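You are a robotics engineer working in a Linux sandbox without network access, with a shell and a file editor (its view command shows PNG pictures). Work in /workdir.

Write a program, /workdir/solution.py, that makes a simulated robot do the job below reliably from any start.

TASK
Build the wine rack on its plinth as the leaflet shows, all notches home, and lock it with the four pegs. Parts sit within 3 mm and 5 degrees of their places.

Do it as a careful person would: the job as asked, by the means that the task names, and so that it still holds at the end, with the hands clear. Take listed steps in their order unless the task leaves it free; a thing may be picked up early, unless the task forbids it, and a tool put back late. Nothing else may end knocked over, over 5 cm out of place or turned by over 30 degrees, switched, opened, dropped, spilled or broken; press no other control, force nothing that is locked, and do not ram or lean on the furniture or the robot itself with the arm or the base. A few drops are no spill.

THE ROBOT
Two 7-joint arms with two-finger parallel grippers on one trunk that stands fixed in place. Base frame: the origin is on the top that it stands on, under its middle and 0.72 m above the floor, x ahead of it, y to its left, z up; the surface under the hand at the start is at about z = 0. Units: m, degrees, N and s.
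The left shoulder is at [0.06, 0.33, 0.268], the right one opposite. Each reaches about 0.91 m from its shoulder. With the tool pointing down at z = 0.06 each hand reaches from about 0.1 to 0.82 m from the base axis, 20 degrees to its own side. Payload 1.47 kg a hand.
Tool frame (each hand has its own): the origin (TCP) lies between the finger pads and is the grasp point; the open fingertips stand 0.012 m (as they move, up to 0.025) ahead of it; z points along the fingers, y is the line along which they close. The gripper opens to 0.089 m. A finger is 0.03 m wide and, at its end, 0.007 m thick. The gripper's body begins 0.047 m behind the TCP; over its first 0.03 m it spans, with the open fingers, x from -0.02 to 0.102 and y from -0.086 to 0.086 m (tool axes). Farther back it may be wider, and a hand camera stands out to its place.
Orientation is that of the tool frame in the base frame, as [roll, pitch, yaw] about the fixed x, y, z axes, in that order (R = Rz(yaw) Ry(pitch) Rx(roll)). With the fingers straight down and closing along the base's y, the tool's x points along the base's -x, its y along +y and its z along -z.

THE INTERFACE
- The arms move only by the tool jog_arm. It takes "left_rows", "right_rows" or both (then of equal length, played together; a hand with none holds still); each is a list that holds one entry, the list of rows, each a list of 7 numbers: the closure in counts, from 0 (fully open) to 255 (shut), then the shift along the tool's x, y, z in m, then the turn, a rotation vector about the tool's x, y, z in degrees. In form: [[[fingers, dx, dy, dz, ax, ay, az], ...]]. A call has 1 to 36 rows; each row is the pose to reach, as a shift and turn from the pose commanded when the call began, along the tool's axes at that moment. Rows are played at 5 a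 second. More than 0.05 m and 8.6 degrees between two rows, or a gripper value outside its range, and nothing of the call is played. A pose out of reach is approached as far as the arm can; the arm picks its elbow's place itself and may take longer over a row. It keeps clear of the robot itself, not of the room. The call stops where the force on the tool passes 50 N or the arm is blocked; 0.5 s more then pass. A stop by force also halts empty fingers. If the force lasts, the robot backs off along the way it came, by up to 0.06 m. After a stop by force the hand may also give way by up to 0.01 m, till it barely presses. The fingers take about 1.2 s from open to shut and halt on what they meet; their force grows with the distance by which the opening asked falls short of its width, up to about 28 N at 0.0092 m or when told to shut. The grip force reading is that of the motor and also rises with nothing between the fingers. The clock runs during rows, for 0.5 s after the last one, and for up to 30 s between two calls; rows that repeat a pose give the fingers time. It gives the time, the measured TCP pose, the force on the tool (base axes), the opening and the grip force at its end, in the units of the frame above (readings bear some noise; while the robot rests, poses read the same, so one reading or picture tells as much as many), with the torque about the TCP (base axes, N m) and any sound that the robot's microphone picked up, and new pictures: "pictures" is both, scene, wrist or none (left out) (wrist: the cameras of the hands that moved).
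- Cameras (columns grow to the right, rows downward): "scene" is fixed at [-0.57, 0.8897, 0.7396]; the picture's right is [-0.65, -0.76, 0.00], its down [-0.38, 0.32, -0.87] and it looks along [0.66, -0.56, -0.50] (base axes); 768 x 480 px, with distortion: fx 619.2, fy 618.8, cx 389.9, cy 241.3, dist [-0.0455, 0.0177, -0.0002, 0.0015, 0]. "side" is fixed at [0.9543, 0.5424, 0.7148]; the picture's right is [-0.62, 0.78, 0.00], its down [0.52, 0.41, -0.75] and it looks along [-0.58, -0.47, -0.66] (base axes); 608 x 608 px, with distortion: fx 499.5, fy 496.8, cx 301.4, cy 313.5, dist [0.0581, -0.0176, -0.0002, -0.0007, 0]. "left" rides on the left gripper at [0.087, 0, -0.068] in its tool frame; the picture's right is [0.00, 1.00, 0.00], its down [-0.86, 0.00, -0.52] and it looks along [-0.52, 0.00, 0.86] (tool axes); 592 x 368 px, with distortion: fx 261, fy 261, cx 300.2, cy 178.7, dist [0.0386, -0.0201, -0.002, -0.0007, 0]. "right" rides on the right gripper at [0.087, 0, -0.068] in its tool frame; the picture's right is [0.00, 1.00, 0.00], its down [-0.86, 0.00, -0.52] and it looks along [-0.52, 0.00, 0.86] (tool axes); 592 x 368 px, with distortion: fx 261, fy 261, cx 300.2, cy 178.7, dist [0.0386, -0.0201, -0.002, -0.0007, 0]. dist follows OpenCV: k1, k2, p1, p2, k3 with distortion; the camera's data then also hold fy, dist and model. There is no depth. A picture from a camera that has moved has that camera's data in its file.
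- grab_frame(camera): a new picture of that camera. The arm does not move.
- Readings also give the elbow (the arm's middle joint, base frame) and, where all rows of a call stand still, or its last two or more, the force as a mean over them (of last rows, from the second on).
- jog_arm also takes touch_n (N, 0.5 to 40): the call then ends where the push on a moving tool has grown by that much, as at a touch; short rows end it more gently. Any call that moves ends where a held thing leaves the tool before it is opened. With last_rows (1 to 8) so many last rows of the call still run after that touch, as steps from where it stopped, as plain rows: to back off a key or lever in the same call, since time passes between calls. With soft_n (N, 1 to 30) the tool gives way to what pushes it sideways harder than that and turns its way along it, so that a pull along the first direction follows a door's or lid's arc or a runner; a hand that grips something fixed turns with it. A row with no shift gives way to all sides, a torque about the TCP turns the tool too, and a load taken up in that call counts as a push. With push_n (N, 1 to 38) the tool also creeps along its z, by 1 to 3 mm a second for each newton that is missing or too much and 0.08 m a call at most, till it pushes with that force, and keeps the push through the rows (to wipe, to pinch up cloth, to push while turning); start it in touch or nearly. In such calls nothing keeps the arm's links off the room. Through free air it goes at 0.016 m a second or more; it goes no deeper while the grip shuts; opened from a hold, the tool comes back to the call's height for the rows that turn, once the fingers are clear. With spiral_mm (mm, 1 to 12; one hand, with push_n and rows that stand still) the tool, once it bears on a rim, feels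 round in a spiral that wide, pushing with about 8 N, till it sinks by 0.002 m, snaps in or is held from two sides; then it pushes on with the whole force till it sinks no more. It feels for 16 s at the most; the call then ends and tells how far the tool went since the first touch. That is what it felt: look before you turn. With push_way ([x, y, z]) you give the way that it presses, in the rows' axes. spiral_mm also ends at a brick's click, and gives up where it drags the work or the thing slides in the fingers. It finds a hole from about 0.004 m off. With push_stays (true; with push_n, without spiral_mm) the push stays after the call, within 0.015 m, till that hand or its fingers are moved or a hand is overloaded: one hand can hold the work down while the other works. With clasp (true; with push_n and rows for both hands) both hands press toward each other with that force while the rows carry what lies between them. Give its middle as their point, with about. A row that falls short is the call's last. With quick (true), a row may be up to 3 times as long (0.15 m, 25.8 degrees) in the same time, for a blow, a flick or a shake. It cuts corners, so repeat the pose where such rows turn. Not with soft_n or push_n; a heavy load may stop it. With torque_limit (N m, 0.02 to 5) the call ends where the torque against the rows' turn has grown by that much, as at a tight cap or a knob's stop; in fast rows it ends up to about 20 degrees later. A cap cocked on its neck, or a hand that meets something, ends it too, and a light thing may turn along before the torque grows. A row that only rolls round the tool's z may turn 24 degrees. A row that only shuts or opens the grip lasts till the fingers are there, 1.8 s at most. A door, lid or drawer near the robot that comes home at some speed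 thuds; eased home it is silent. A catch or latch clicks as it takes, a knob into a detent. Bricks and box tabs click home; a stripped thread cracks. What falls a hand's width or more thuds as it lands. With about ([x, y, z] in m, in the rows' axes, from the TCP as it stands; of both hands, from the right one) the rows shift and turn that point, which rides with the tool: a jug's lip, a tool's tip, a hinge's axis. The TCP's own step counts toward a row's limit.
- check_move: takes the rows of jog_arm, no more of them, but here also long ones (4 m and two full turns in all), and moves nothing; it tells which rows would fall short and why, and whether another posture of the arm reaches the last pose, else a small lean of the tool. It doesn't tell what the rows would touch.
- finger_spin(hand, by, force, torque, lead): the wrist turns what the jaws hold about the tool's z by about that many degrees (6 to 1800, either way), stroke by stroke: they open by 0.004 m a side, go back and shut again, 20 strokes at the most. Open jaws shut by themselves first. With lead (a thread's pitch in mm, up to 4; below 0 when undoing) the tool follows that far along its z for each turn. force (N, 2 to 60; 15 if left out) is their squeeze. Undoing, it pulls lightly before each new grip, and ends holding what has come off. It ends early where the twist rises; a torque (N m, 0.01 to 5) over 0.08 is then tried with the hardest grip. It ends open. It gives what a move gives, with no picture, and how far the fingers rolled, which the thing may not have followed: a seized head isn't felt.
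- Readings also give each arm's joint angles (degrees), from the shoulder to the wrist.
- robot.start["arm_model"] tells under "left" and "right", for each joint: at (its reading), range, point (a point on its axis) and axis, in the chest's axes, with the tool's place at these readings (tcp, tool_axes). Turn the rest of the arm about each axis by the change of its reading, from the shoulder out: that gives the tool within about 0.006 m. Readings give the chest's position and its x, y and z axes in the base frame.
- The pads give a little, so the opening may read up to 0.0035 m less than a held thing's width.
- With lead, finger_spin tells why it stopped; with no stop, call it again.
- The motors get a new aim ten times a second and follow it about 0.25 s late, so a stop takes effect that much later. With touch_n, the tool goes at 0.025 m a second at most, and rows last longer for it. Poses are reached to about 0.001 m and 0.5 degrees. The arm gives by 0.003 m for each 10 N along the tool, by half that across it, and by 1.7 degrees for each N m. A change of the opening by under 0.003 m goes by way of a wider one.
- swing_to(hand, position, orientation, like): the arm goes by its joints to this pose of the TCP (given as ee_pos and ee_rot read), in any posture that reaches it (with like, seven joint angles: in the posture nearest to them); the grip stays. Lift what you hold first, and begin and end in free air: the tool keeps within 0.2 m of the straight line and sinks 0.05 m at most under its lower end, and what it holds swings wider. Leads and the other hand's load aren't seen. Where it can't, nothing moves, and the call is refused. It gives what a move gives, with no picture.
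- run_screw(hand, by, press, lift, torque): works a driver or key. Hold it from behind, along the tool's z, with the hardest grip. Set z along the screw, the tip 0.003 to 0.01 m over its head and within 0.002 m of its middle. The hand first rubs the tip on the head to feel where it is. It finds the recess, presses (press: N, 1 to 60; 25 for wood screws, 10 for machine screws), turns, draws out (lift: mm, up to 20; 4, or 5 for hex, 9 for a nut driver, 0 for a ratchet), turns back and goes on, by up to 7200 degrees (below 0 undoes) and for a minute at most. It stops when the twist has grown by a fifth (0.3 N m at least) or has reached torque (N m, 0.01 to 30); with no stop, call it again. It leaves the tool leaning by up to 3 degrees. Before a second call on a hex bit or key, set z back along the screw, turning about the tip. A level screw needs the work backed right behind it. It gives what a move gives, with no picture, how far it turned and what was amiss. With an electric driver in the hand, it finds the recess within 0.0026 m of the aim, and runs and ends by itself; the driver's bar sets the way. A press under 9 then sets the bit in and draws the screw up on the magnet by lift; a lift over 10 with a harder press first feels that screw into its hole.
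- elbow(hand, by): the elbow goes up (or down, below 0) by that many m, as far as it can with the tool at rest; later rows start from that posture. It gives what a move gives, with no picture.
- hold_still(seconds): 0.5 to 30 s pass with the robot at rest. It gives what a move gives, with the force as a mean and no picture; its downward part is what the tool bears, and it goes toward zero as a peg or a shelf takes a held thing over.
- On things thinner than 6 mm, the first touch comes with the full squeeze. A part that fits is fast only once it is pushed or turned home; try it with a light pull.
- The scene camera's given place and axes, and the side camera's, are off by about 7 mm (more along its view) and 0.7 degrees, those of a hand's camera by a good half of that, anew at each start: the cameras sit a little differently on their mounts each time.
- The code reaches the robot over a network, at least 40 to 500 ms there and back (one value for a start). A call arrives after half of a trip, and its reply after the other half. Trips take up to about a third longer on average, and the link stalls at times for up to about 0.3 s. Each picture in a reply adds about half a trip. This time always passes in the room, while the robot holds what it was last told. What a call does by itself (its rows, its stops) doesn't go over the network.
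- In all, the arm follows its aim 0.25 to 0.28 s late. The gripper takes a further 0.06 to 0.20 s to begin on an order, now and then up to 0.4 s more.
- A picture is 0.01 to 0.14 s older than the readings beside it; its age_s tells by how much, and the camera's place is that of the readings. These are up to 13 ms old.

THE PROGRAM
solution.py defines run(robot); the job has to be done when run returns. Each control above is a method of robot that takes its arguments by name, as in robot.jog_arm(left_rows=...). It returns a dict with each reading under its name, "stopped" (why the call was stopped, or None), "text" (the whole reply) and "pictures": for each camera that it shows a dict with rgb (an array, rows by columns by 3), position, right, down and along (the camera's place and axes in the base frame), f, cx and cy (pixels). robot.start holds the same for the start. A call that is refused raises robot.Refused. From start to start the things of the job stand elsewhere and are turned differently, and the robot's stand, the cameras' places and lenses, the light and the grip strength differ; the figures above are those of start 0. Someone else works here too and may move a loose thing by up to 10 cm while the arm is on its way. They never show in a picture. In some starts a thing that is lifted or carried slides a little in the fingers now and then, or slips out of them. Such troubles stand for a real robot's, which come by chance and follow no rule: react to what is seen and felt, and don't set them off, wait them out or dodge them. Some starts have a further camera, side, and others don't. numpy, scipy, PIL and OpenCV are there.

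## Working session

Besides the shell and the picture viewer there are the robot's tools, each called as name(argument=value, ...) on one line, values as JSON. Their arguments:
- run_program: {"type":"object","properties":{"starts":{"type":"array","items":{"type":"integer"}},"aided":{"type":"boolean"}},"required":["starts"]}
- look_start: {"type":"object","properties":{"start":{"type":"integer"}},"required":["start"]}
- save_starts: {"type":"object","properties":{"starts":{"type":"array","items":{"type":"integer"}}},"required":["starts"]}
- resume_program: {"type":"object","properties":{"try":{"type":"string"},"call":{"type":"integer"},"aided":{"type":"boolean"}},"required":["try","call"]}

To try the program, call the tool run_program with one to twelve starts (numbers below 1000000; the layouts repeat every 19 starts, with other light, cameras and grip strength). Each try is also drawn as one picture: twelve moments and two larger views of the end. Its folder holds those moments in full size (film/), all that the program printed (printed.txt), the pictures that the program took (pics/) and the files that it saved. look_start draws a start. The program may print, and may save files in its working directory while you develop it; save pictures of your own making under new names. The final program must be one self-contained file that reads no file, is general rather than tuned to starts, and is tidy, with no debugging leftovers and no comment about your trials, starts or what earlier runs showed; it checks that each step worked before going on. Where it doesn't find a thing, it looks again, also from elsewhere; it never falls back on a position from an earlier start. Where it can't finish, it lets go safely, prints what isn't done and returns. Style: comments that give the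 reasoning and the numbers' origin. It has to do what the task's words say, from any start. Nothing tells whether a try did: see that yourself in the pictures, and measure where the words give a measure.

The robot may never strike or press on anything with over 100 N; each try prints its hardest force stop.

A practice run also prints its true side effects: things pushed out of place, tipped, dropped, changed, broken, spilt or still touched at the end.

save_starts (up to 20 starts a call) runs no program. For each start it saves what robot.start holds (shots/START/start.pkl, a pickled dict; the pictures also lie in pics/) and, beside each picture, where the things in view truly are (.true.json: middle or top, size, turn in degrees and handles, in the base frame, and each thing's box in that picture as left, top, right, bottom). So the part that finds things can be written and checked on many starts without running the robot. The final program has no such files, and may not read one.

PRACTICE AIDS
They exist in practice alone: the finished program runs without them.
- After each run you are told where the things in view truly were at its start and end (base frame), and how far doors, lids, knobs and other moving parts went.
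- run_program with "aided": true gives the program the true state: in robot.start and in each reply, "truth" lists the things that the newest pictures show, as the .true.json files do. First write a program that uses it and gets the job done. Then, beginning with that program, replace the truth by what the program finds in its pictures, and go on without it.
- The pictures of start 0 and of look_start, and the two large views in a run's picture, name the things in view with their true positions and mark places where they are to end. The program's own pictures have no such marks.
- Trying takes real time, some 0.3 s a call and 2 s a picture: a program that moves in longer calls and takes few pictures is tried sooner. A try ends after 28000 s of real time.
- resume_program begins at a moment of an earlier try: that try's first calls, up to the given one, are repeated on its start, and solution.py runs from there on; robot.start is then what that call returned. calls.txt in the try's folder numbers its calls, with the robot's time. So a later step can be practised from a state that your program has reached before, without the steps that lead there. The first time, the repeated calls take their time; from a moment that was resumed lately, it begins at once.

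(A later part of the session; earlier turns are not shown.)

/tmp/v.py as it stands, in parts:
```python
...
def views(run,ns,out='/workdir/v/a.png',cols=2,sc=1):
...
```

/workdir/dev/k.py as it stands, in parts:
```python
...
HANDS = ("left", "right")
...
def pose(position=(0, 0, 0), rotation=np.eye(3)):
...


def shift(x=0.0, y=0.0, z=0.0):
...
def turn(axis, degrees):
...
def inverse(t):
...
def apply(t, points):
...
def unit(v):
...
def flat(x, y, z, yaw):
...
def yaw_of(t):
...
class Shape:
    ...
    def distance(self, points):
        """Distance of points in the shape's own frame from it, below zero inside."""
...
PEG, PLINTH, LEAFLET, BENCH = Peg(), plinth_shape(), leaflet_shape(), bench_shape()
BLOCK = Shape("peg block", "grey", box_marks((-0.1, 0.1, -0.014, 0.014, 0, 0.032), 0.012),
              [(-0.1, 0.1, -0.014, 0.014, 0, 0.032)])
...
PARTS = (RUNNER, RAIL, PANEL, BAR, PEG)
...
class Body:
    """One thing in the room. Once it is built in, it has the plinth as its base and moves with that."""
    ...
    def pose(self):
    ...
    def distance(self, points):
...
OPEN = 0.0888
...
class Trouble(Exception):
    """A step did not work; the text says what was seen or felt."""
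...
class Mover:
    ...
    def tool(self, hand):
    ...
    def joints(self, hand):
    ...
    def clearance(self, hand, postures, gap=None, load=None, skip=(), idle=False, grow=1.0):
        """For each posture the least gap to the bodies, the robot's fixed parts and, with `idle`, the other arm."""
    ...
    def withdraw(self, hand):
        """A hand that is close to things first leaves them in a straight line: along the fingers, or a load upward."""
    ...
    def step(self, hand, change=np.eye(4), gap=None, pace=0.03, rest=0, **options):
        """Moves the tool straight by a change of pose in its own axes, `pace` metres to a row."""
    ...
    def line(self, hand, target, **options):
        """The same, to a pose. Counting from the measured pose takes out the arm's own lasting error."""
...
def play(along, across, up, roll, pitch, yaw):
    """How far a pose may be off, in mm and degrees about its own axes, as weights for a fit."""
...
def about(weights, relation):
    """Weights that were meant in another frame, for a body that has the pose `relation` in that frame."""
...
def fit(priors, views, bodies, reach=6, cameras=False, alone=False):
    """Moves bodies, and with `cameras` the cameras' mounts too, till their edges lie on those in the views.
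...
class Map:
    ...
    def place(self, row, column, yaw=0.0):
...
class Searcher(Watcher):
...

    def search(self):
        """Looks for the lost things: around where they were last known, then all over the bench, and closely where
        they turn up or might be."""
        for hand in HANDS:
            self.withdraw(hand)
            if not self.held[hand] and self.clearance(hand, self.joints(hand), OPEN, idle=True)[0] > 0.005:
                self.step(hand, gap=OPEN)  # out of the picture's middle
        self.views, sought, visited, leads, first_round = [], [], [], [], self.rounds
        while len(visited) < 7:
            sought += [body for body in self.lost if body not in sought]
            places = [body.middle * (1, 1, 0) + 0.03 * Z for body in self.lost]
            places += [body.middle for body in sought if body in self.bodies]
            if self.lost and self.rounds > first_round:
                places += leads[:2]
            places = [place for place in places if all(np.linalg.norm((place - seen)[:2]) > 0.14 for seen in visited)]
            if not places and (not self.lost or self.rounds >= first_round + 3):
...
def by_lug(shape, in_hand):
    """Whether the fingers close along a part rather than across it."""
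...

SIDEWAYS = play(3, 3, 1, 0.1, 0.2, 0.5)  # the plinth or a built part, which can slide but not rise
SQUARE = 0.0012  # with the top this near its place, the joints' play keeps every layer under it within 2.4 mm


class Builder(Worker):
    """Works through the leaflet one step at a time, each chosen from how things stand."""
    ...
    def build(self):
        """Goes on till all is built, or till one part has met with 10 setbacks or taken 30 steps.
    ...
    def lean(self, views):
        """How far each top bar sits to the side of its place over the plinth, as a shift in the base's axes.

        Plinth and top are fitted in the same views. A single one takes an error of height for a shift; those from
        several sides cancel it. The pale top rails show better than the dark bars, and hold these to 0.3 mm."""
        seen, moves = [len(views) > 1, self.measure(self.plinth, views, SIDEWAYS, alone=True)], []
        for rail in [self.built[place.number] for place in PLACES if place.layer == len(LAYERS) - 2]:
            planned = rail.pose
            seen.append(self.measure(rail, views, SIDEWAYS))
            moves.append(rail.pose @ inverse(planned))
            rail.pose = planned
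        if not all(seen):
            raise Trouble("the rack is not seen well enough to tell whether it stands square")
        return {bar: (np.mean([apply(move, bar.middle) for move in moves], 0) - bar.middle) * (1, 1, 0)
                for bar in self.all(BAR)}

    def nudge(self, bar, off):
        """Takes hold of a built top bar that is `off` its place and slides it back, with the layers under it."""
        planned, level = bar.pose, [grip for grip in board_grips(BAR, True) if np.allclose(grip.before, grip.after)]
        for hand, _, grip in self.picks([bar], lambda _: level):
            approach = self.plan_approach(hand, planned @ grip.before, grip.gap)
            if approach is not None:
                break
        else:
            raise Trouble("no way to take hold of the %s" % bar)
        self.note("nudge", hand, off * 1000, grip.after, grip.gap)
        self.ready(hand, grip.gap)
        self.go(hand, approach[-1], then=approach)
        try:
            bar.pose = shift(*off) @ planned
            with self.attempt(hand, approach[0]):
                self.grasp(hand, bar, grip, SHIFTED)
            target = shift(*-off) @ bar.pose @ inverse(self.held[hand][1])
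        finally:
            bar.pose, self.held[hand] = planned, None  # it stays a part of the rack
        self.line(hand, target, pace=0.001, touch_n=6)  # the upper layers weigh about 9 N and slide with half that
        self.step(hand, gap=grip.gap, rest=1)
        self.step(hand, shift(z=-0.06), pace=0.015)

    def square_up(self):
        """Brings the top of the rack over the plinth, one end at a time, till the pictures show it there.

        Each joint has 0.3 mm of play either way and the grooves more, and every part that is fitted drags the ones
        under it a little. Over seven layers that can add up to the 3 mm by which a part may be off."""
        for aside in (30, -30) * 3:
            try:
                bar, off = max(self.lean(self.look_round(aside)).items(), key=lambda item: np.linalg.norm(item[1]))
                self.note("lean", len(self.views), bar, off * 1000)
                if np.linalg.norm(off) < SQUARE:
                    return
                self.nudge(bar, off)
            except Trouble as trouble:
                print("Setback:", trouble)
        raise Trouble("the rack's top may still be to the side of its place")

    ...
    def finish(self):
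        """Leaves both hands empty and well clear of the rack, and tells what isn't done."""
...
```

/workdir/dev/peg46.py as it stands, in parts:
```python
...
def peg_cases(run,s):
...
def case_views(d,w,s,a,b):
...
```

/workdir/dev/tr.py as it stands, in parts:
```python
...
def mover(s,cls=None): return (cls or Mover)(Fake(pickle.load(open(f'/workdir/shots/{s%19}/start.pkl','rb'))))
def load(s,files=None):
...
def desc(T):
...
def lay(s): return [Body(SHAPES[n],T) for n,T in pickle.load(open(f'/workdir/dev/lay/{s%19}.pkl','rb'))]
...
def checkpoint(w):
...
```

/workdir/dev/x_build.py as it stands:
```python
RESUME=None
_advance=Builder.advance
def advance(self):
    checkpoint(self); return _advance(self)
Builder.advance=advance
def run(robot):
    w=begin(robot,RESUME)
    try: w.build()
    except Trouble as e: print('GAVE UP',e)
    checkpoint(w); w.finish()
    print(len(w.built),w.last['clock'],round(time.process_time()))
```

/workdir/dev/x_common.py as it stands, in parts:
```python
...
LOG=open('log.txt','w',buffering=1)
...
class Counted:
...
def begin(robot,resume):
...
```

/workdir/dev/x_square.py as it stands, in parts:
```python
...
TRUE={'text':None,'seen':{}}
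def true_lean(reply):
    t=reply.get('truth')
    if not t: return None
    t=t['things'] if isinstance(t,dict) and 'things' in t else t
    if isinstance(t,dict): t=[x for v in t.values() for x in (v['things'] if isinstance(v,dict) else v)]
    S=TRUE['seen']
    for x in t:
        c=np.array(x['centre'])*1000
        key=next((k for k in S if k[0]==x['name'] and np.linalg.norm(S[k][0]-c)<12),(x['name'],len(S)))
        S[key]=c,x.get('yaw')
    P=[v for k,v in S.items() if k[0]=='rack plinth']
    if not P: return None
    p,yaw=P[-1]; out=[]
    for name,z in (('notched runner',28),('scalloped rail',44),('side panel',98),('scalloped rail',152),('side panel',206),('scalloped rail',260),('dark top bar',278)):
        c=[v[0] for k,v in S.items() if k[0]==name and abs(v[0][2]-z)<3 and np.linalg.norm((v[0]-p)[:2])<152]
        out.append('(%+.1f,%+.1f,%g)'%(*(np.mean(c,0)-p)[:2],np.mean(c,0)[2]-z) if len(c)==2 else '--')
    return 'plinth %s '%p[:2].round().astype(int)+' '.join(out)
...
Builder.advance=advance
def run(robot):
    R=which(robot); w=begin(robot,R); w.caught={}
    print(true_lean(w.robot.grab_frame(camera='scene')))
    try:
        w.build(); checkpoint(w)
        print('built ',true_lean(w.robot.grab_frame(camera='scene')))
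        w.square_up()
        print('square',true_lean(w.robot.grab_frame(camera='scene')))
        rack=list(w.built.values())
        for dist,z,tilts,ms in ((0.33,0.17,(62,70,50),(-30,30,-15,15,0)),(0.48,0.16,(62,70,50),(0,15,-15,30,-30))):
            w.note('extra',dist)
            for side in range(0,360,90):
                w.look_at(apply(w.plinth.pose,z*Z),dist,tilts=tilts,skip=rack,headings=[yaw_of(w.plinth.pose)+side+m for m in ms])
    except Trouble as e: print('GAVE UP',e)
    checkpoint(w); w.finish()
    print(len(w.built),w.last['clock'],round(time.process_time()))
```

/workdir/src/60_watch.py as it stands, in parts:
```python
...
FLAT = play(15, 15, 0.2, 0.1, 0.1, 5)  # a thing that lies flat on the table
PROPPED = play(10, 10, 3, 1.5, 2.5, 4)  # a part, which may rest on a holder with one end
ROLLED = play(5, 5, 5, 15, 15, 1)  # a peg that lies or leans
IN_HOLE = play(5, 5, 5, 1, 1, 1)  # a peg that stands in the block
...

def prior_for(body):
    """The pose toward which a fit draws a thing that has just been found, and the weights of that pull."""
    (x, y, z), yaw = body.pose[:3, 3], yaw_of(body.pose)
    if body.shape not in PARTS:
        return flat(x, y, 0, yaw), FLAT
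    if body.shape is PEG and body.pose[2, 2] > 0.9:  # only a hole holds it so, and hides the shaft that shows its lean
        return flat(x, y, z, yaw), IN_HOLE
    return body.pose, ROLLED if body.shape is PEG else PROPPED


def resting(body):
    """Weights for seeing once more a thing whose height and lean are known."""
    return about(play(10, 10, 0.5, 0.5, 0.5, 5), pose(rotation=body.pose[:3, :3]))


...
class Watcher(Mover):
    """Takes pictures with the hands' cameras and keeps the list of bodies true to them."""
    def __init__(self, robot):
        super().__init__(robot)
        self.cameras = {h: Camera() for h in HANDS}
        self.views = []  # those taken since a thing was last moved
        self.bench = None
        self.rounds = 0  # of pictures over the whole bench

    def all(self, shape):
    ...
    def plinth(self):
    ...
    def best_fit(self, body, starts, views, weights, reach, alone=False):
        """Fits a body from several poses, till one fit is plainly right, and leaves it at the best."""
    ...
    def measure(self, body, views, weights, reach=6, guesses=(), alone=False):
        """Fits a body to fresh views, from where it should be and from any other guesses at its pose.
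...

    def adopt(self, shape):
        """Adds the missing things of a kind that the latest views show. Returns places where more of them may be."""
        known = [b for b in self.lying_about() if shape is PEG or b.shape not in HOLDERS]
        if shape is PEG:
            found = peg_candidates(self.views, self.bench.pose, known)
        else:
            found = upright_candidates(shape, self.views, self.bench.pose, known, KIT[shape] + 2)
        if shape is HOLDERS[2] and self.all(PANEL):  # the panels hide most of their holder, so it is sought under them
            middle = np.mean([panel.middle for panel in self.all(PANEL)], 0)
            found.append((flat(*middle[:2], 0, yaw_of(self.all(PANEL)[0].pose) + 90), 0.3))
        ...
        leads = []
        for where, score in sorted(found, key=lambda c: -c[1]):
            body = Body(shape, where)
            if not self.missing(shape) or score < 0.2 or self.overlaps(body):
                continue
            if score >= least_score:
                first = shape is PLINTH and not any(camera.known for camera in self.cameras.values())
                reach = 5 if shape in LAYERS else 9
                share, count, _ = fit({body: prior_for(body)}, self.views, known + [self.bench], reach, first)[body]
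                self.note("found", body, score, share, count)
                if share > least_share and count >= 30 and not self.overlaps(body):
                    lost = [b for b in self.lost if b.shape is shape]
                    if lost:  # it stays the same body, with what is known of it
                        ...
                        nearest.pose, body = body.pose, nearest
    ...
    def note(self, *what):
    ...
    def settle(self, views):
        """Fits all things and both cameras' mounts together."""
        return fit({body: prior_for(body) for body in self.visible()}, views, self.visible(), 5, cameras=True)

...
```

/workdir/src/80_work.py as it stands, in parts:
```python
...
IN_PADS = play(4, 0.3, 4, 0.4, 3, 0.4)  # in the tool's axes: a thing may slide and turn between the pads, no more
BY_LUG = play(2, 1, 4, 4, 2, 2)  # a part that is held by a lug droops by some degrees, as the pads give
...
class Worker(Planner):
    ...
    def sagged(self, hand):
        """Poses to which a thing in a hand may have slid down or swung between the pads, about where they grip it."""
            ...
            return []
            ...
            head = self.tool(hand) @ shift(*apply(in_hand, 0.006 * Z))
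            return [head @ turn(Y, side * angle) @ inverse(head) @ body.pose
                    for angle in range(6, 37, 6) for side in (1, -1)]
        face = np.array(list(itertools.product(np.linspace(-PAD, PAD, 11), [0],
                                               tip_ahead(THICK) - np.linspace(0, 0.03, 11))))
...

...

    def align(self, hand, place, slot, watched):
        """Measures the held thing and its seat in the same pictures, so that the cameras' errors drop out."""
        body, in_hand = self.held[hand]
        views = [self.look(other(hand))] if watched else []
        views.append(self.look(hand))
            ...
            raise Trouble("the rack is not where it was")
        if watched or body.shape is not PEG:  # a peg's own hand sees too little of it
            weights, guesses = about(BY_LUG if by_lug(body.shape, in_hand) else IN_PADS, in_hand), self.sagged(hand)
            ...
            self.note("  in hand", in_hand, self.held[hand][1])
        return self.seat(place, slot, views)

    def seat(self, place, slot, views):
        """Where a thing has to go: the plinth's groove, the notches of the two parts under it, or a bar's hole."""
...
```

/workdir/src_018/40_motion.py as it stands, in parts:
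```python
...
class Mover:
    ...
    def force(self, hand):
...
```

View /workdir/v/a.png

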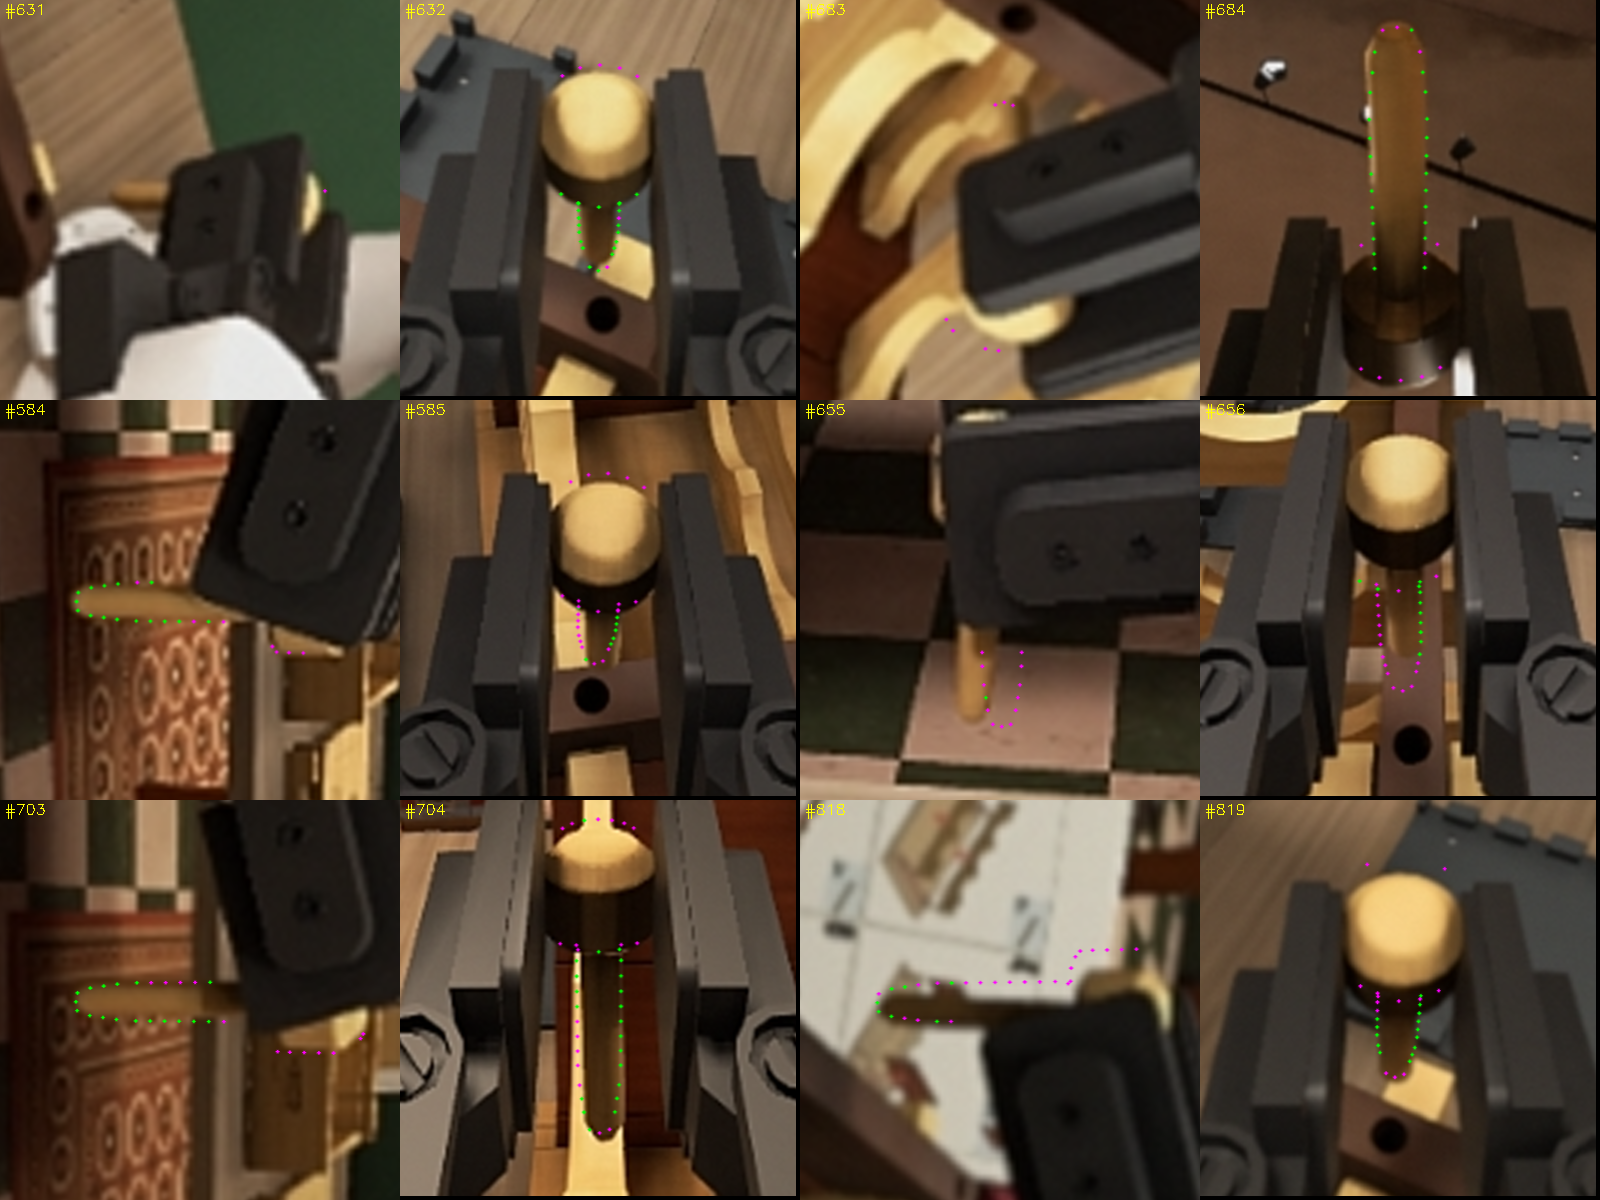

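```bash
cd /workdir/dev && cat > peg46c.py <<'EOF'
from peg46 import *
for s in map(int,sys.argv[2:]):
    d,w,C=peg_cases(sys.argv[1],s); P0=w.plinth.pose
    for a,b,p,inh in C:
        V=case_views(d,w,s,a,b); hand=b[1]; w.tool=lambda h:V[1].tool
        peg=Body(PEG,V[1].tool@inh); w.bodies.append(peg); notes=[]
        Watcher.note=lambda s_,*x:notes.append(x[2:5])
        tip=lambda:apply(inverse(V[1].tool)@peg.pose,-0.04*Z)
        W=about(IN_PADS,inh); w.measure(peg,V[:1],W,12); w.measure(peg,V,W,5); old=tip(); on=notes[-1]; txt=[]
        for reach in (5,9):
          res=[]
          for ang in (0,9,-9,16,-16,27,-27):
            c=shift(*apply(inh,0.006*Z)); h=c@turn(Y,ang)@inverse(c)@inh; peg.pose=V[1].tool@h; w.held[hand]=peg,h
            W,G=about(IN_PADS,h),[peg.pose]+w.sagged(hand)
            w.measure(peg,V[:1],W,12); ok=w.measure(peg,V,W,5); ok=w.measure(peg,V,W,reach,G); ok=w.measure(peg,V,W,5)
            res.append((ok,tip(),notes[-1]))
          txt.append('%.2f/%d/%.2f '%res[0][2]+' '.join('%s%.1f'%('' if r[0] else str(r[0])[0],1e3*np.linalg.norm(r[1]-old)) for r in res))
        w.bodies.remove(peg)
        print(s,b[0],'old moved %.1f'%(1e3*np.linalg.norm(old-apply(inh,-0.04*Z))),'%.2f/%d/%.2f'%on,'|',' | '.join(txt),flush=True)
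EOF
export OMP_NUM_THREADS=1 OPENBLAS_NUM_THREADS=1; (python3 peg46c.py 046 119 120 121 122 123 124 > /tmp/o1 2>&1 & python3 peg46c.py 046 125 126 127 128 129 130 > /tmp/o2 2>&1; wait); cat /tmp/o1 /tmp/o2
```

```text
119 522 old moved 0.9 0.59/59/0.55 | 0.61/59/0.56 0.3 0.2 0.2 0.2 0.1 0.2 0.2 | 0.58/59/0.50 0.2 0.2 0.2 0.1 0.2 0.2 0.2
119 558 old moved 1.9 0.63/64/0.50 | 0.66/64/0.54 0.2 0.4 0.2 0.4 0.4 0.5 0.4 | 0.64/64/0.53 0.3 0.4 0.4 0.4 0.5 0.4 0.4
119 632 old moved 4.9 0.78/28/0.70 | 0.68/32/0.63 1.2 1.0 1.0 1.1 1.1 1.2 1.0 | 0.67/32/0.61 1.0 1.1 1.0 1.1 1.1 1.1 1.1
119 684 old moved 0.8 0.68/36/0.55 | 0.60/44/0.54 5.9 6.8 6.6 5.6 7.2 1.7 4.3 | 0.63/40/0.47 1.2 6.8 6.7 5.3 7.2 1.6 1.7
120 545 old moved 1.5 0.75/49/0.70 | 0.74/49/0.69 0.1 0.1 0.1 0.1 0.1 0.1 0.1 | 0.75/49/0.70 0.2 0.1 0.1 0.1 0.1 0.1 0.1
120 575 old moved 2.1 0.75/49/0.67 | 0.74/47/0.71 0.1 0.1 0.1 0.1 0.1 0.2 0.1 | 0.74/49/0.65 0.1 0.1 0.1 0.0 0.1 0.1 0.1
120 609 old moved 5.2 0.71/48/0.58 | 0.74/48/0.64 0.2 0.1 0.1 0.2 0.2 0.1 0.1 | 0.72/48/0.63 0.3 0.1 0.1 0.1 0.2 0.1 0.1
120 654 old moved 1.8 0.74/53/0.68 | 0.74/53/0.66 0.1 0.1 0.7 0.6 0.9 0.1 0.8 | 0.73/53/0.66 0.1 0.2 0.6 0.4 0.8 0.2 0.8
121 525 old moved 3.1 0.71/50/0.69 | 0.73/49/0.70 0.1 0.1 0.1 0.1 0.1 0.1 0.1 | 0.74/49/0.69 0.1 0.1 0.1 0.1 0.0 0.1 0.1
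121 555 old moved 2.1 0.82/19/0.76 | 0.74/23/0.68 0.2 0.2 0.2 0.2 0.2 0.2 0.1 | 0.75/23/0.69 0.3 0.2 0.2 0.2 0.2 0.2 0.1
121 585 old moved 1.4 0.48/55/0.47 | 0.53/49/0.48 0.9 0.8 0.8 0.4 0.8 0.9 0.8 | 0.55/50/0.50 0.6 1.1 1.0 1.0 0.9 1.0 0.8
121 617 old moved 1.1 0.67/71/0.55 | 0.67/71/0.58 0.2 0.2 0.3 0.2 0.1 0.2 0.1 | 0.67/71/0.57 0.2 0.2 0.2 0.2 0.1 0.2 0.1
122 605 old moved 1.7 0.63/54/0.45 | 0.64/54/0.48 0.7 0.8 0.5 0.8 0.8 0.8 0.8 | 0.65/54/0.50 0.7 0.8 0.6 0.8 0.9 0.5 0.8
122 636 old moved 1.0 0.66/48/0.60 | 0.67/48/0.60 0.1 0.1 0.1 0.1 0.1 0.1 0.1 | 0.67/48/0.60 0.1 0.1 0.1 0.1 0.1 0.1 0.2
122 668 old moved 2.0 0.72/51/0.66 | 0.69/51/0.62 0.2 0.2 0.2 0.1 0.1 0.1 0.1 | 0.69/51/0.63 0.2 0.2 0.2 0.1 0.2 0.1 0.1
122 705 old moved 1.6 0.63/69/0.54 | 0.63/70/0.55 0.2 0.1 0.1 0.2 0.1 0.1 0.1 | 0.63/70/0.55 0.2 0.1 0.1 0.3 0.2 0.1 0.2
123 554 old moved 2.0 0.65/55/0.47 | 0.68/52/0.56 0.9 0.0 0.0 0.1 0.9 0.0 0.1 | 0.65/52/0.52 0.9 0.0 0.9 0.9 1.0 0.1 0.1
123 584 old moved 2.3 0.62/46/0.41 | 0.61/49/0.46 0.7 1.1 0.7 1.1 1.3 1.1 0.5 | 0.64/45/0.45 0.5 1.1 1.1 1.0 0.4 0.5 0.7
123 614 old moved 1.4 0.49/59/0.46 | 0.51/58/0.50 0.4 0.5 0.4 0.3 10.0 0.2 0.4 | 0.52/58/0.50 0.3 0.3 0.4 0.3 0.3 0.3 0.3
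123 664 old moved 2.0 0.69/54/0.52 | 0.67/52/0.59 0.2 0.2 0.1 0.1 0.2 0.1 0.1 | 0.68/52/0.59 0.2 0.1 0.1 0.1 0.2 0.1 0.1
124 570 old moved 1.7 0.72/46/0.62 | 0.73/45/0.67 0.3 0.1 0.4 0.4 0.2 0.3 0.4 | 0.72/47/0.63 0.1 0.1 0.3 0.2 0.2 0.2 0.3
124 604 old moved 1.6 0.57/56/0.43 | 0.65/53/0.62 1.6 1.5 1.5 1.7 1.6 1.5 1.5 | 0.66/53/0.61 1.5 1.5 1.6 1.7 1.6 1.6 1.8
124 679 old moved 1.8 0.66/56/0.56 | 0.71/53/0.59 0.1 0.0 0.2 0.2 0.2 0.1 0.3 | 0.68/53/0.59 0.1 0.0 0.2 0.2 0.2 0.2 0.3
125 623 old moved 1.6 0.65/47/0.59 | 0.70/46/0.65 0.3 0.3 0.2 0.3 0.2 0.3 0.2 | 0.69/46/0.64 0.2 0.3 0.3 0.3 0.3 0.3 0.3
125 656 old moved 0.0 0.49/45/0.22 | 0.67/40/0.61 6.1 6.1 6.1 6.1 6.1 6.1 6.1 | 0.66/40/0.61 6.1 6.1 6.1 6.0 6.1 6.1 6.1
125 688 old moved 1.4 0.64/69/0.62 | 0.65/69/0.62 0.1 0.1 0.1 0.1 0.1 0.1 0.1 | 0.65/69/0.62 0.1 0.1 0.1 0.1 0.1 0.1 0.0
125 730 old moved 1.9 0.71/71/0.61 | 0.72/71/0.62 0.0 0.0 0.0 0.0 0.1 0.0 0.0 | 0.72/71/0.62 0.0 0.0 0.0 0.0 0.1 0.1 0.1
126 603 old moved 1.9 0.71/55/0.61 | 0.71/55/0.60 0.1 0.3 0.4 0.3 0.4 0.3 0.4 | 0.70/55/0.58 0.1 0.3 0.3 0.2 0.4 0.2 0.4
126 638 old moved 1.6 0.73/53/0.61 | 0.74/53/0.62 0.2 0.2 0.6 0.2 0.6 0.2 0.6 | 0.75/53/0.62 0.2 0.2 0.6 0.2 0.6 0.2 0.6
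126 673 old moved 2.3 0.71/53/0.62 | 0.71/53/0.62 0.1 0.1 0.8 0.7 0.8 0.2 0.7 | 0.70/53/0.57 0.3 0.2 0.7 0.1 0.8 0.1 0.7
126 704 old moved 1.5 0.60/67/0.51 | 0.61/68/0.48 0.2 0.2 0.2 2.3 0.1 0.2 0.2 | 0.62/67/0.51 0.2 1.8 1.4 0.2 0.2 0.2 0.5
127 567 old moved 9.3 0.52/55/0.31 | 0.70/54/0.54 4.4 4.3 4.4 5.4 4.4 4.4 5.2 | 0.71/56/0.55 4.5 5.0 4.3 5.2 4.4 5.3 5.3
127 590 old moved 0.0 0.05/77/0.05 | 0.05/77/0.05 F0.0 F7.2 F7.2 F12.8 F12.8 F21.5 F21.5 | 0.05/77/0.05 F0.0 F7.2 F7.2 F12.8 F12.8 F21.5 F21.5
127 781 old moved 2.6 0.65/47/0.63 | 0.68/47/0.66 0.2 0.2 0.2 0.3 0.1 0.3 0.2 | 0.68/48/0.66 0.3 0.4 0.4 0.3 0.1 0.1 0.4
127 819 old moved 1.6 0.48/58/0.44 | 0.47/59/0.43 0.1 0.7 0.1 0.1 0.1 0.2 0.1 | 0.59/49/0.55 0.7 0.7 0.7 0.8 0.7 0.7 0.7
128 571 old moved 2.8 0.63/52/0.47 | 0.62/52/0.43 0.2 1.7 0.0 0.7 0.0 0.1 1.2 | 0.63/50/0.57 1.1 1.0 0.6 0.4 1.6 1.3 0.5
128 600 old moved 1.3 0.72/48/0.66 | 0.72/48/0.66 0.1 0.1 0.0 0.1 0.1 0.0 0.1 | 0.72/48/0.66 0.1 0.1 0.1 0.1 0.1 0.0 0.1
128 634 old moved 1.4 0.67/38/0.59 | 0.67/38/0.59 0.1 0.1 0.0 0.1 0.1 0.1 0.0 | 0.67/38/0.60 0.1 0.1 0.1 0.1 0.0 0.1 0.1
128 686 old moved 1.2 0.66/49/0.60 | 0.66/49/0.59 0.0 0.0 0.0 0.0 0.0 0.0 0.0 | 0.66/49/0.60 0.1 0.0 0.0 0.0 0.1 0.0 0.0
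129 546 old moved 3.7 0.68/53/0.49 | 0.70/51/0.58 0.7 0.8 0.7 0.1 0.8 0.8 0.7 | 0.70/51/0.59 0.7 0.7 0.7 0.7 0.8 0.7 0.7
129 581 old moved 1.2 0.70/45/0.62 | 0.71/45/0.64 0.1 0.1 0.1 0.1 0.1 0.1 0.1 | 0.70/44/0.64 0.2 0.1 0.1 0.1 0.1 0.1 0.1
129 615 old moved 6.3 0.69/74/0.55 | 0.69/72/0.51 0.1 0.3 0.0 0.4 0.1 0.4 0.1 | 0.71/73/0.56 0.0 0.5 0.0 0.4 0.1 0.4 0.1
129 660 old moved 2.3 0.63/74/0.60 | 0.61/74/0.58 0.4 0.5 0.4 0.5 0.3 0.5 0.2 | 0.62/75/0.59 0.4 0.5 0.4 0.5 0.2 0.5 0.2
130 634 old moved 1.6 0.73/53/0.70 | 0.70/54/0.67 0.2 1.2 0.2 0.1 0.2 0.1 0.2 | 0.71/54/0.67 0.1 0.1 0.1 0.1 0.2 0.1 0.3
130 669 old moved 1.8 0.73/52/0.69 | 0.72/52/0.67 0.2 0.5 0.1 0.1 0.2 0.1 0.1 | 0.72/52/0.67 0.1 0.0 0.2 0.1 0.2 0.1 0.2
130 709 old moved 0.5 0.70/47/0.63 | 0.71/47/0.63 0.1 0.1 0.1 0.1 0.1 0.1 0.1 | 0.71/47/0.63 0.1 0.1 0.1 0.1 0.1 0.1 0.1
130 741 old moved 2.3 0.60/46/0.54 | 0.62/46/0.56 0.3 0.2 0.2 0.2 0.2 0.2 0.2 | 0.60/47/0.54 0.2 0.2 0.2 0.2 0.2 0.2 0.2
```

```bash
cd /workdir/dev && cat > peg46d.py <<'EOF'
from peg46 import *
rng=np.random.default_rng(int(sys.argv[2])); out=[]
for s in map(int,sys.argv[2:]):
    d,w,C=peg_cases(sys.argv[1],s)
    for a,b,p,inh in C:
        if (s,b[0])==(127,590): continue
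        V=case_views(d,w,s,a,b); hand=b[1]; w.tool=lambda h:V[1].tool
        peg=Body(PEG,V[1].tool@inh); w.bodies.append(peg); w.held[hand]=peg,inh
        tip=lambda:apply(inverse(V[1].tool)@peg.pose,-0.04*Z)
        W,G=about(IN_PADS,inh),w.sagged(hand); w.measure(peg,V[:1],W,12); w.measure(peg,V,W,5)
        if (s,b[0]) in((127,567),(125,656),(124,604)): w.measure(peg,V,W,9,G); w.measure(peg,V,W,5)
        ref=tip(); true=inverse(V[1].tool)@peg.pose; axis=true[:3,2]
        err=lambda:1e3*np.linalg.norm(np.cross(tip()-ref,axis))
        for k in range(9):
            c=shift(*apply(true,0.006*Z)); sc=(0,1,1,1,1,3,3,3,3)[k]
            h=inh if k==0 else shift(*rng.normal(0,0.0011*min(sc,2),3)*(1,0,1))@c@turn(Y,rng.normal(0,3*sc))@inverse(c)@true
            peg.pose=V[1].tool@h; w.held[hand]=peg,h; e0=err()
            W,G=about(IN_PADS,h),[peg.pose]+w.sagged(hand)
            w.measure(peg,V[:1],W,12); m=w.best_fit(peg,[peg.pose],V,W,5); plain=(*m,err()); cands=[]
            for g in [peg.pose]+G:
                m=w.best_fit(peg,[g],V,W,9); cands.append((*m,err()))
            out.append((s,b[0],sc,e0,plain,cands))
        w.bodies.remove(peg)
pickle.dump(out,open(f'/tmp/pegd{sys.argv[2]}.pkl','wb'))
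EOF
export OMP_NUM_THREADS=1 OPENBLAS_NUM_THREADS=1; (python3 peg46d.py 046 119 120 121 122 123 124 > /tmp/o1 2>&1 & python3 peg46d.py 046 125 126 127 128 129 130 > /tmp/o2 2>&1; wait); cat /tmp/o1 /tmp/o2
cat > peg46e.py <<'EOF'
import pickle,numpy as np
D=pickle.load(open('/tmp/pegd119.pkl','rb'))+pickle.load(open('/tmp/pegd125.pkl','rb'))
merit=lambda m:m[0]+0.3*m[2]-8/(m[1]+1)
def best(c):
    b=None
    for m in c:
        if b is None or merit(m)>merit(b): b=m
        if m[0]>.66 and m[2]>.55 and m[1]>50: break
    return b
S={'plain':lambda p,c:p,'always':lambda p,c:best(c),'always18':lambda p,c:best(c[:8]),'always24':lambda p,c:best(c[:10])}
for sh,wk in((.42,.25),(.5,.4),(.55,.4),(.55,.45),(.6,.45),(.6,.5)): S['gate %.2f %.2f'%(sh,wk)]=lambda p,c,sh=sh,wk=wk:p if p[0]>sh and p[2]>wk else best(c[:10])
for n,f in S.items():
    print('%-16s'%n,[(sc,sum(f(d[4],d[5])[3]>2 for d in D if d[2]==sc),sum(f(d[4],d[5])[3]>4 for d in D if d[2]==sc),sum(d[2]==sc for d in D)) for sc in(0,1,3)].__repr__().replace('np.int64',''))
for d in D:
    b=best(d[5][:10])
    if b[3]>2.5: print(d[:3],round(d[3],1),np.round(d[4],2),np.round(b,2))
print('right fits: share, weakest percentiles',np.percentile([best(d[5][:10])[:3] for d in D if best(d[5][:10])[3]<2],(0,1,5,50),axis=0).round(2))
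EOF
python3 peg46e.py
```

```text
plain            [(0, (1), (0), 46), (1, (5), (1), 184), (3, (29), (24), 184)]
always           [(0, (0), (0), 46), (1, (4), (1), 184), (3, (5), (2), 184)]
always18         [(0, (0), (0), 46), (1, (4), (1), 184), (3, (5), (2), 184)]
always24         [(0, (0), (0), 46), (1, (4), (1), 184), (3, (5), (2), 184)]
gate 0.42 0.25   [(0, (1), (0), 46), (1, (5), (1), 184), (3, (15), (9), 184)]
gate 0.50 0.40   [(0, (0), (0), 46), (1, (5), (1), 184), (3, (7), (3), 184)]
gate 0.55 0.40   [(0, (0), (0), 46), (1, (5), (1), 184), (3, (4), (1), 184)]
gate 0.55 0.45   [(0, (0), (0), 46), (1, (6), (1), 184), (3, (4), (1), 184)]
gate 0.60 0.45   [(0, (0), (0), 46), (1, (4), (1), 184), (3, (4), (1), 184)]
gate 0.60 0.50   [(0, (0), (0), 46), (1, (5), (1), 184), (3, (4), (1), 184)]
(119, 684, 1) 3.0 [ 0.64 42.    0.55  3.64] [ 0.66 41.    0.59  7.02]
(119, 684, 1) 2.6 [ 0.66 40.    0.57  2.97] [ 0.66 41.    0.6   3.82]
(119, 684, 1) 3.9 [ 0.63 41.    0.5   1.53] [ 0.65 41.    0.54  3.88]
(119, 684, 3) 4.3 [ 0.66 41.    0.62  3.88] [ 0.65 43.    0.58  5.82]
(119, 684, 3) 5.6 [ 0.63 38.    0.47  7.25] [ 0.67 41.    0.62  5.46]
(128, 571, 3) 15.8 [ 0.36 69.    0.29 18.28] [ 0.52 57.    0.4   3.95]
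right fits: share, weakest percentiles [[ 0.48 19.    0.42]
 [ 0.49 23.    0.45]
 [ 0.55 34.2   0.49]
 [ 0.69 52.    0.61]]
```

```bash
cd /workdir && python3 - <<'EOF'
def sub(f,a,b):
    s=open(f).read(); assert s.count(a)==1,(f,a,s.count(a)); open(f,'w').write(s.replace(a,b))
f='src/60_watch.py'
s=open(f).read(); i=s.index('def prior_for'); j=s.index('def resting'); open(f,'w').write(s[:i]+s[j:])
sub(f,'''    def adopt(self, shape):
''','''    def prior(self, body):
        """The pose toward which a fit draws a thing that has just been found, and the weights of that pull."""
        (x, y, z), yaw = body.pose[:3, 3], yaw_of(body.pose)
        if body.shape not in PARTS:
            return flat(x, y, 0, yaw), FLAT
        if body.shape is not PEG:
            return body.pose, PROPPED
        # A hole holds a peg upright, and hides the shaft that would show it. The holes are 14 mm in from the sides.
        under = np.array([(x, y, BLOCK.high[2] / 2)])
        if body.pose[2, 2] > 0.9 and any(block.distance(under)[0] < -0.008 for block in self.all(BLOCK)):
            return flat(x, y, z, yaw), IN_HOLE
        return body.pose, ROLLED

    def adopt(self, shape):
''')
sub(f,'fit({body: prior_for(body)}, self.views, known','fit({body: self.prior(body)}, self.views, known')
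sub(f,'{body: prior_for(body) for','{body: self.prior(body) for')
f='src/80_work.py'
sub(f,'''            return [head @ turn(Y, side * angle) @ inverse(head) @ body.pose
                    for angle in range(6, 37, 6) for side in (1, -1)]
''','''            return [head @ turn(Y, angle) @ inverse(head) @ body.pose for angle in sorted(range(-24, 25, 6), key=abs)]
''')
sub(f,'''    def align(self, hand, place, slot, watched):
        """Measures the held thing and its seat in the same pictures, so that the cameras' errors drop out."""
        body, in_hand = self.held[hand]
''','''    def find_in_hand(self, hand, views):
        """Notes how a hand holds its load. The fit begins with the first view alone, the farthest: in a near one, a
        slide takes the edges out of its reach."""
        body, in_hand = self.held[hand]
        weights, guesses = about(BY_LUG if by_lug(body.shape, in_hand) else IN_PADS, in_hand), self.sagged(hand)
        if body.shape is PEG:  # in one view, a wrong guess at so thin a thing may fit a pattern behind it
            self.measure(body, views[:1], weights, 12)
            self.measure(body, views, weights, 9, guesses)
            seen = self.measure(body, views, weights, 5) is not False  # the fingers may hide it
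        else:
            self.measure(body, views[:1], weights, 12, guesses)
            seen = self.measure(body, views, weights, 5) or self.measure(body, views, weights, 9, guesses)
        if not seen:
            raise Trouble("the %s is not seen in the hand" % body.shape.name)
        self.held[hand] = body, inverse(views[-1].tool) @ body.pose
        self.note("  in hand", in_hand, self.held[hand][1])

    def align(self, hand, place, slot, watched):
        """Measures the held thing and its seat in the same pictures, so that the cameras' errors drop out."""
''')
s=open(f).read(); i=s.index("        if watched or body.shape is not PEG:  # a peg's own"); j=s.index("        return self.seat(place, slot, views)")
open(f,'w').write(s[:i]+'''        if watched or place.shape is not PEG:  # a peg's own hand sees too little of it
            self.find_in_hand(hand, views)
'''+s[j:])
f='src/85_build.py'
sub(f,'''SIDEWAYS = play(3, 3, 1, 0.1, 0.2, 0.5)  # the plinth or a built part, which can slide but not rise
SQUARE = 0.0012  # with the top this near its place, the joints' play keeps every layer under it within 2.4 mm
''','''ON_TABLE = play(3, 3, 0.01, 0.01, 0.01, 0.5)  # the plinth: if it could tilt by 0.2 degrees, that would hide 1 mm of lean
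SIDEWAYS = play(3, 3, 1, 0.01, 0.01, 0.5)  # a built part, which stays level
''')
sub(f,'''        self.views = []
        for side in range(0, 360, 90):
''','''        self.open_up()
        self.views = []
        for side in range(0, 360, 90):
''')
sub(f,'''        seen, moves = [len(views) > 1, self.measure(self.plinth, views, SIDEWAYS, alone=True)], []
''','''        self.plinth.pose = self.prior(self.plinth)[0]
        seen, moves = [len(views) > 1, self.measure(self.plinth, views, ON_TABLE, alone=True)], []
''')
sub(f,'''            target = shift(*-off) @ bar.pose @ inverse(self.held[hand][1])
''','''            way = -off - 0.0006 * unit(off)  # the bar first crosses its own notches' play
            target = shift(*way) @ bar.pose @ inverse(self.held[hand][1])
''')
sub(f,'''        self.line(hand, target, pace=0.001, touch_n=6)  # the upper layers weigh about 9 N and slide with half that
''','''        self.note("  nudging", inverse(self.plinth.pose) @ target, inverse(self.plinth.pose) @ self.tool(hand))
        self.line(hand, target, pace=0.001, touch_n=6)  # the upper layers weigh about 9 N and slide with half that
        self.note("  nudged", inverse(self.plinth.pose) @ self.tool(hand), self.force(hand), self.last["stopped"])
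''')
sub(f,'''        under it a little. Over seven layers that can add up to the 3 mm by which a part may be off."""
        for aside in (30, -30) * 3:
''','''        under it a little. Over seven layers that can add up to the 3 mm by which a part may be off. The pictures are
        good to 1 mm, so that is the aim at first, and 2 mm will do in the end."""
        for aside, limit in zip((30, -30) * 3, np.linspace(0.001, 0.002, 6)):
''')
sub(f,"np.linalg.norm(off) < SQUARE","np.linalg.norm(off) < limit")
f='src/65_search.py'
sub(f,'''    def search(self):
        """Looks for the lost things: around where they were last known, then all over the bench, and closely where
        they turn up or might be."""
        for hand in HANDS:
            self.withdraw(hand)
            if not self.held[hand] and self.clearance(hand, self.joints(hand), OPEN, idle=True)[0] > 0.005:
                self.step(hand, gap=OPEN)  # out of the picture's middle
''','''    def open_up(self):
        """Takes the fingers of empty hands out of the pictures' middle, where there is room for that."""
        for hand in HANDS:
            self.withdraw(hand)
            if not self.held[hand] and self.clearance(hand, self.joints(hand), OPEN, idle=True)[0] > 0.005:
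                self.step(hand, gap=OPEN)

    def search(self):
        """Looks for the lost things: around where they were last known, then all over the bench, and closely where
        they turn up or might be."""
        self.open_up()
''')
EOF
cat src/[0-8]*.py > dev/k.py; cd dev; python3 t127c.py; python3 - <<'EOF'
from tr import *
for s in (12,13,16):
    B=lay(s); w=mover(s,Builder); w.bodies=B
    for b in w.all(PEG):
        if b.pose[2,2]>0.3: print(s,desc(inverse(w.all(BLOCK)[0].pose)@b.pose),w.prior(b)[1] is IN_HOLE)
EOF
python3 - <<'EOF'
s=open('/workdir/dev/x_square.py').read()
i=s.index("TRUE={"); j=s.index("def run(robot)")
open('/workdir/dev/x_full.py','w').write(s[i:j].replace("out.append('(%+.1f,%+.1f,%g)'%(*(np.mean(c,0)-p)[:2],np.mean(c,0)[2]-z)","out.append('(%+.1f,%+.1f)'%tuple((np.mean(c,0)-p)[:2])")+'''
RESUME=None
def dump(tag):
    print(tag,TRUE['text']); pickle.dump(TRUE['seen'],open('true_%s.pkl'%tag,'wb'))
def run(robot):
    w=begin(robot,RESUME); print('survey plinth',desc(w.plinth.pose))
    try:
        w.build(); checkpoint(w)
        look=Builder.look_round; k=[0]
        def lr(self,aside):
            V=look(self,aside); dump('round%d'%k[0]); k[0]+=1; return V
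        Builder.look_round=lr
        w.square_up()
    except Trouble as e: print('GAVE UP',e)
    checkpoint(w); w.finish()
    print(len(w.built),w.last['clock'],round(time.process_time()))
_ga=Counted.__getattr__
def ga(s,name):
    f=_ga(s,name)
    def call(**kw):
        r=f(**kw)
        if name=='grab_frame':
            text=true_lean(r)
            if text and text!=TRUE['text']: LOG.write('   #%d TRUE %s\\n'%(s.n,text)); TRUE['text']=text
        return r
    return call
Counted.__getattr__=ga
''')
EOF
cd /workdir; dev/build.sh dev/x_common.py dev/x_full.py; python3 -m py_compile solution.py && (python3 -m pyflakes solution.py 2>&1 | head); awk 'length>120' src/*.py | grep -v "self.note" ; df -h /workdir | tail -1
```

```text
[('(199.6 313.2 8.4 | -84.45 0.01 -103.49)', 84.5), ('(149.5 218.3 8.1 | -86.65 0.38 134.78)', 86.6), ('(122.7 -13.0 9.4 | -83.94 -0.18 -60.29)', 83.9), ('(215.0 75.3 43.5 | 0.21 0.05 90.00)', 0.2)]
in block (74.4 0.4 43.5 | 0.21 0.03 179.97) [0.1   0.014 0.032]
(214.8 75.3 44.1 | 0.35 0.43 90.01) 0.6
12 (16.0 -15.7 35.4 | -28.13 -0.22 0.11) False
13 (74.4 0.8 44.3 | -0.35 -0.33 -179.88) True
16 (-92.7 15.7 39.4 | -16.05 -8.05 160.22) False
python3.13: No module named pyflakes
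ON_TABLE = play(3, 3, 0.01, 0.01, 0.01, 0.5)  # the plinth: if it could tilt by 0.2 degrees, that would hide 1 mm of lean
/dev/vda        252G  3.7G   78G   5% /
```

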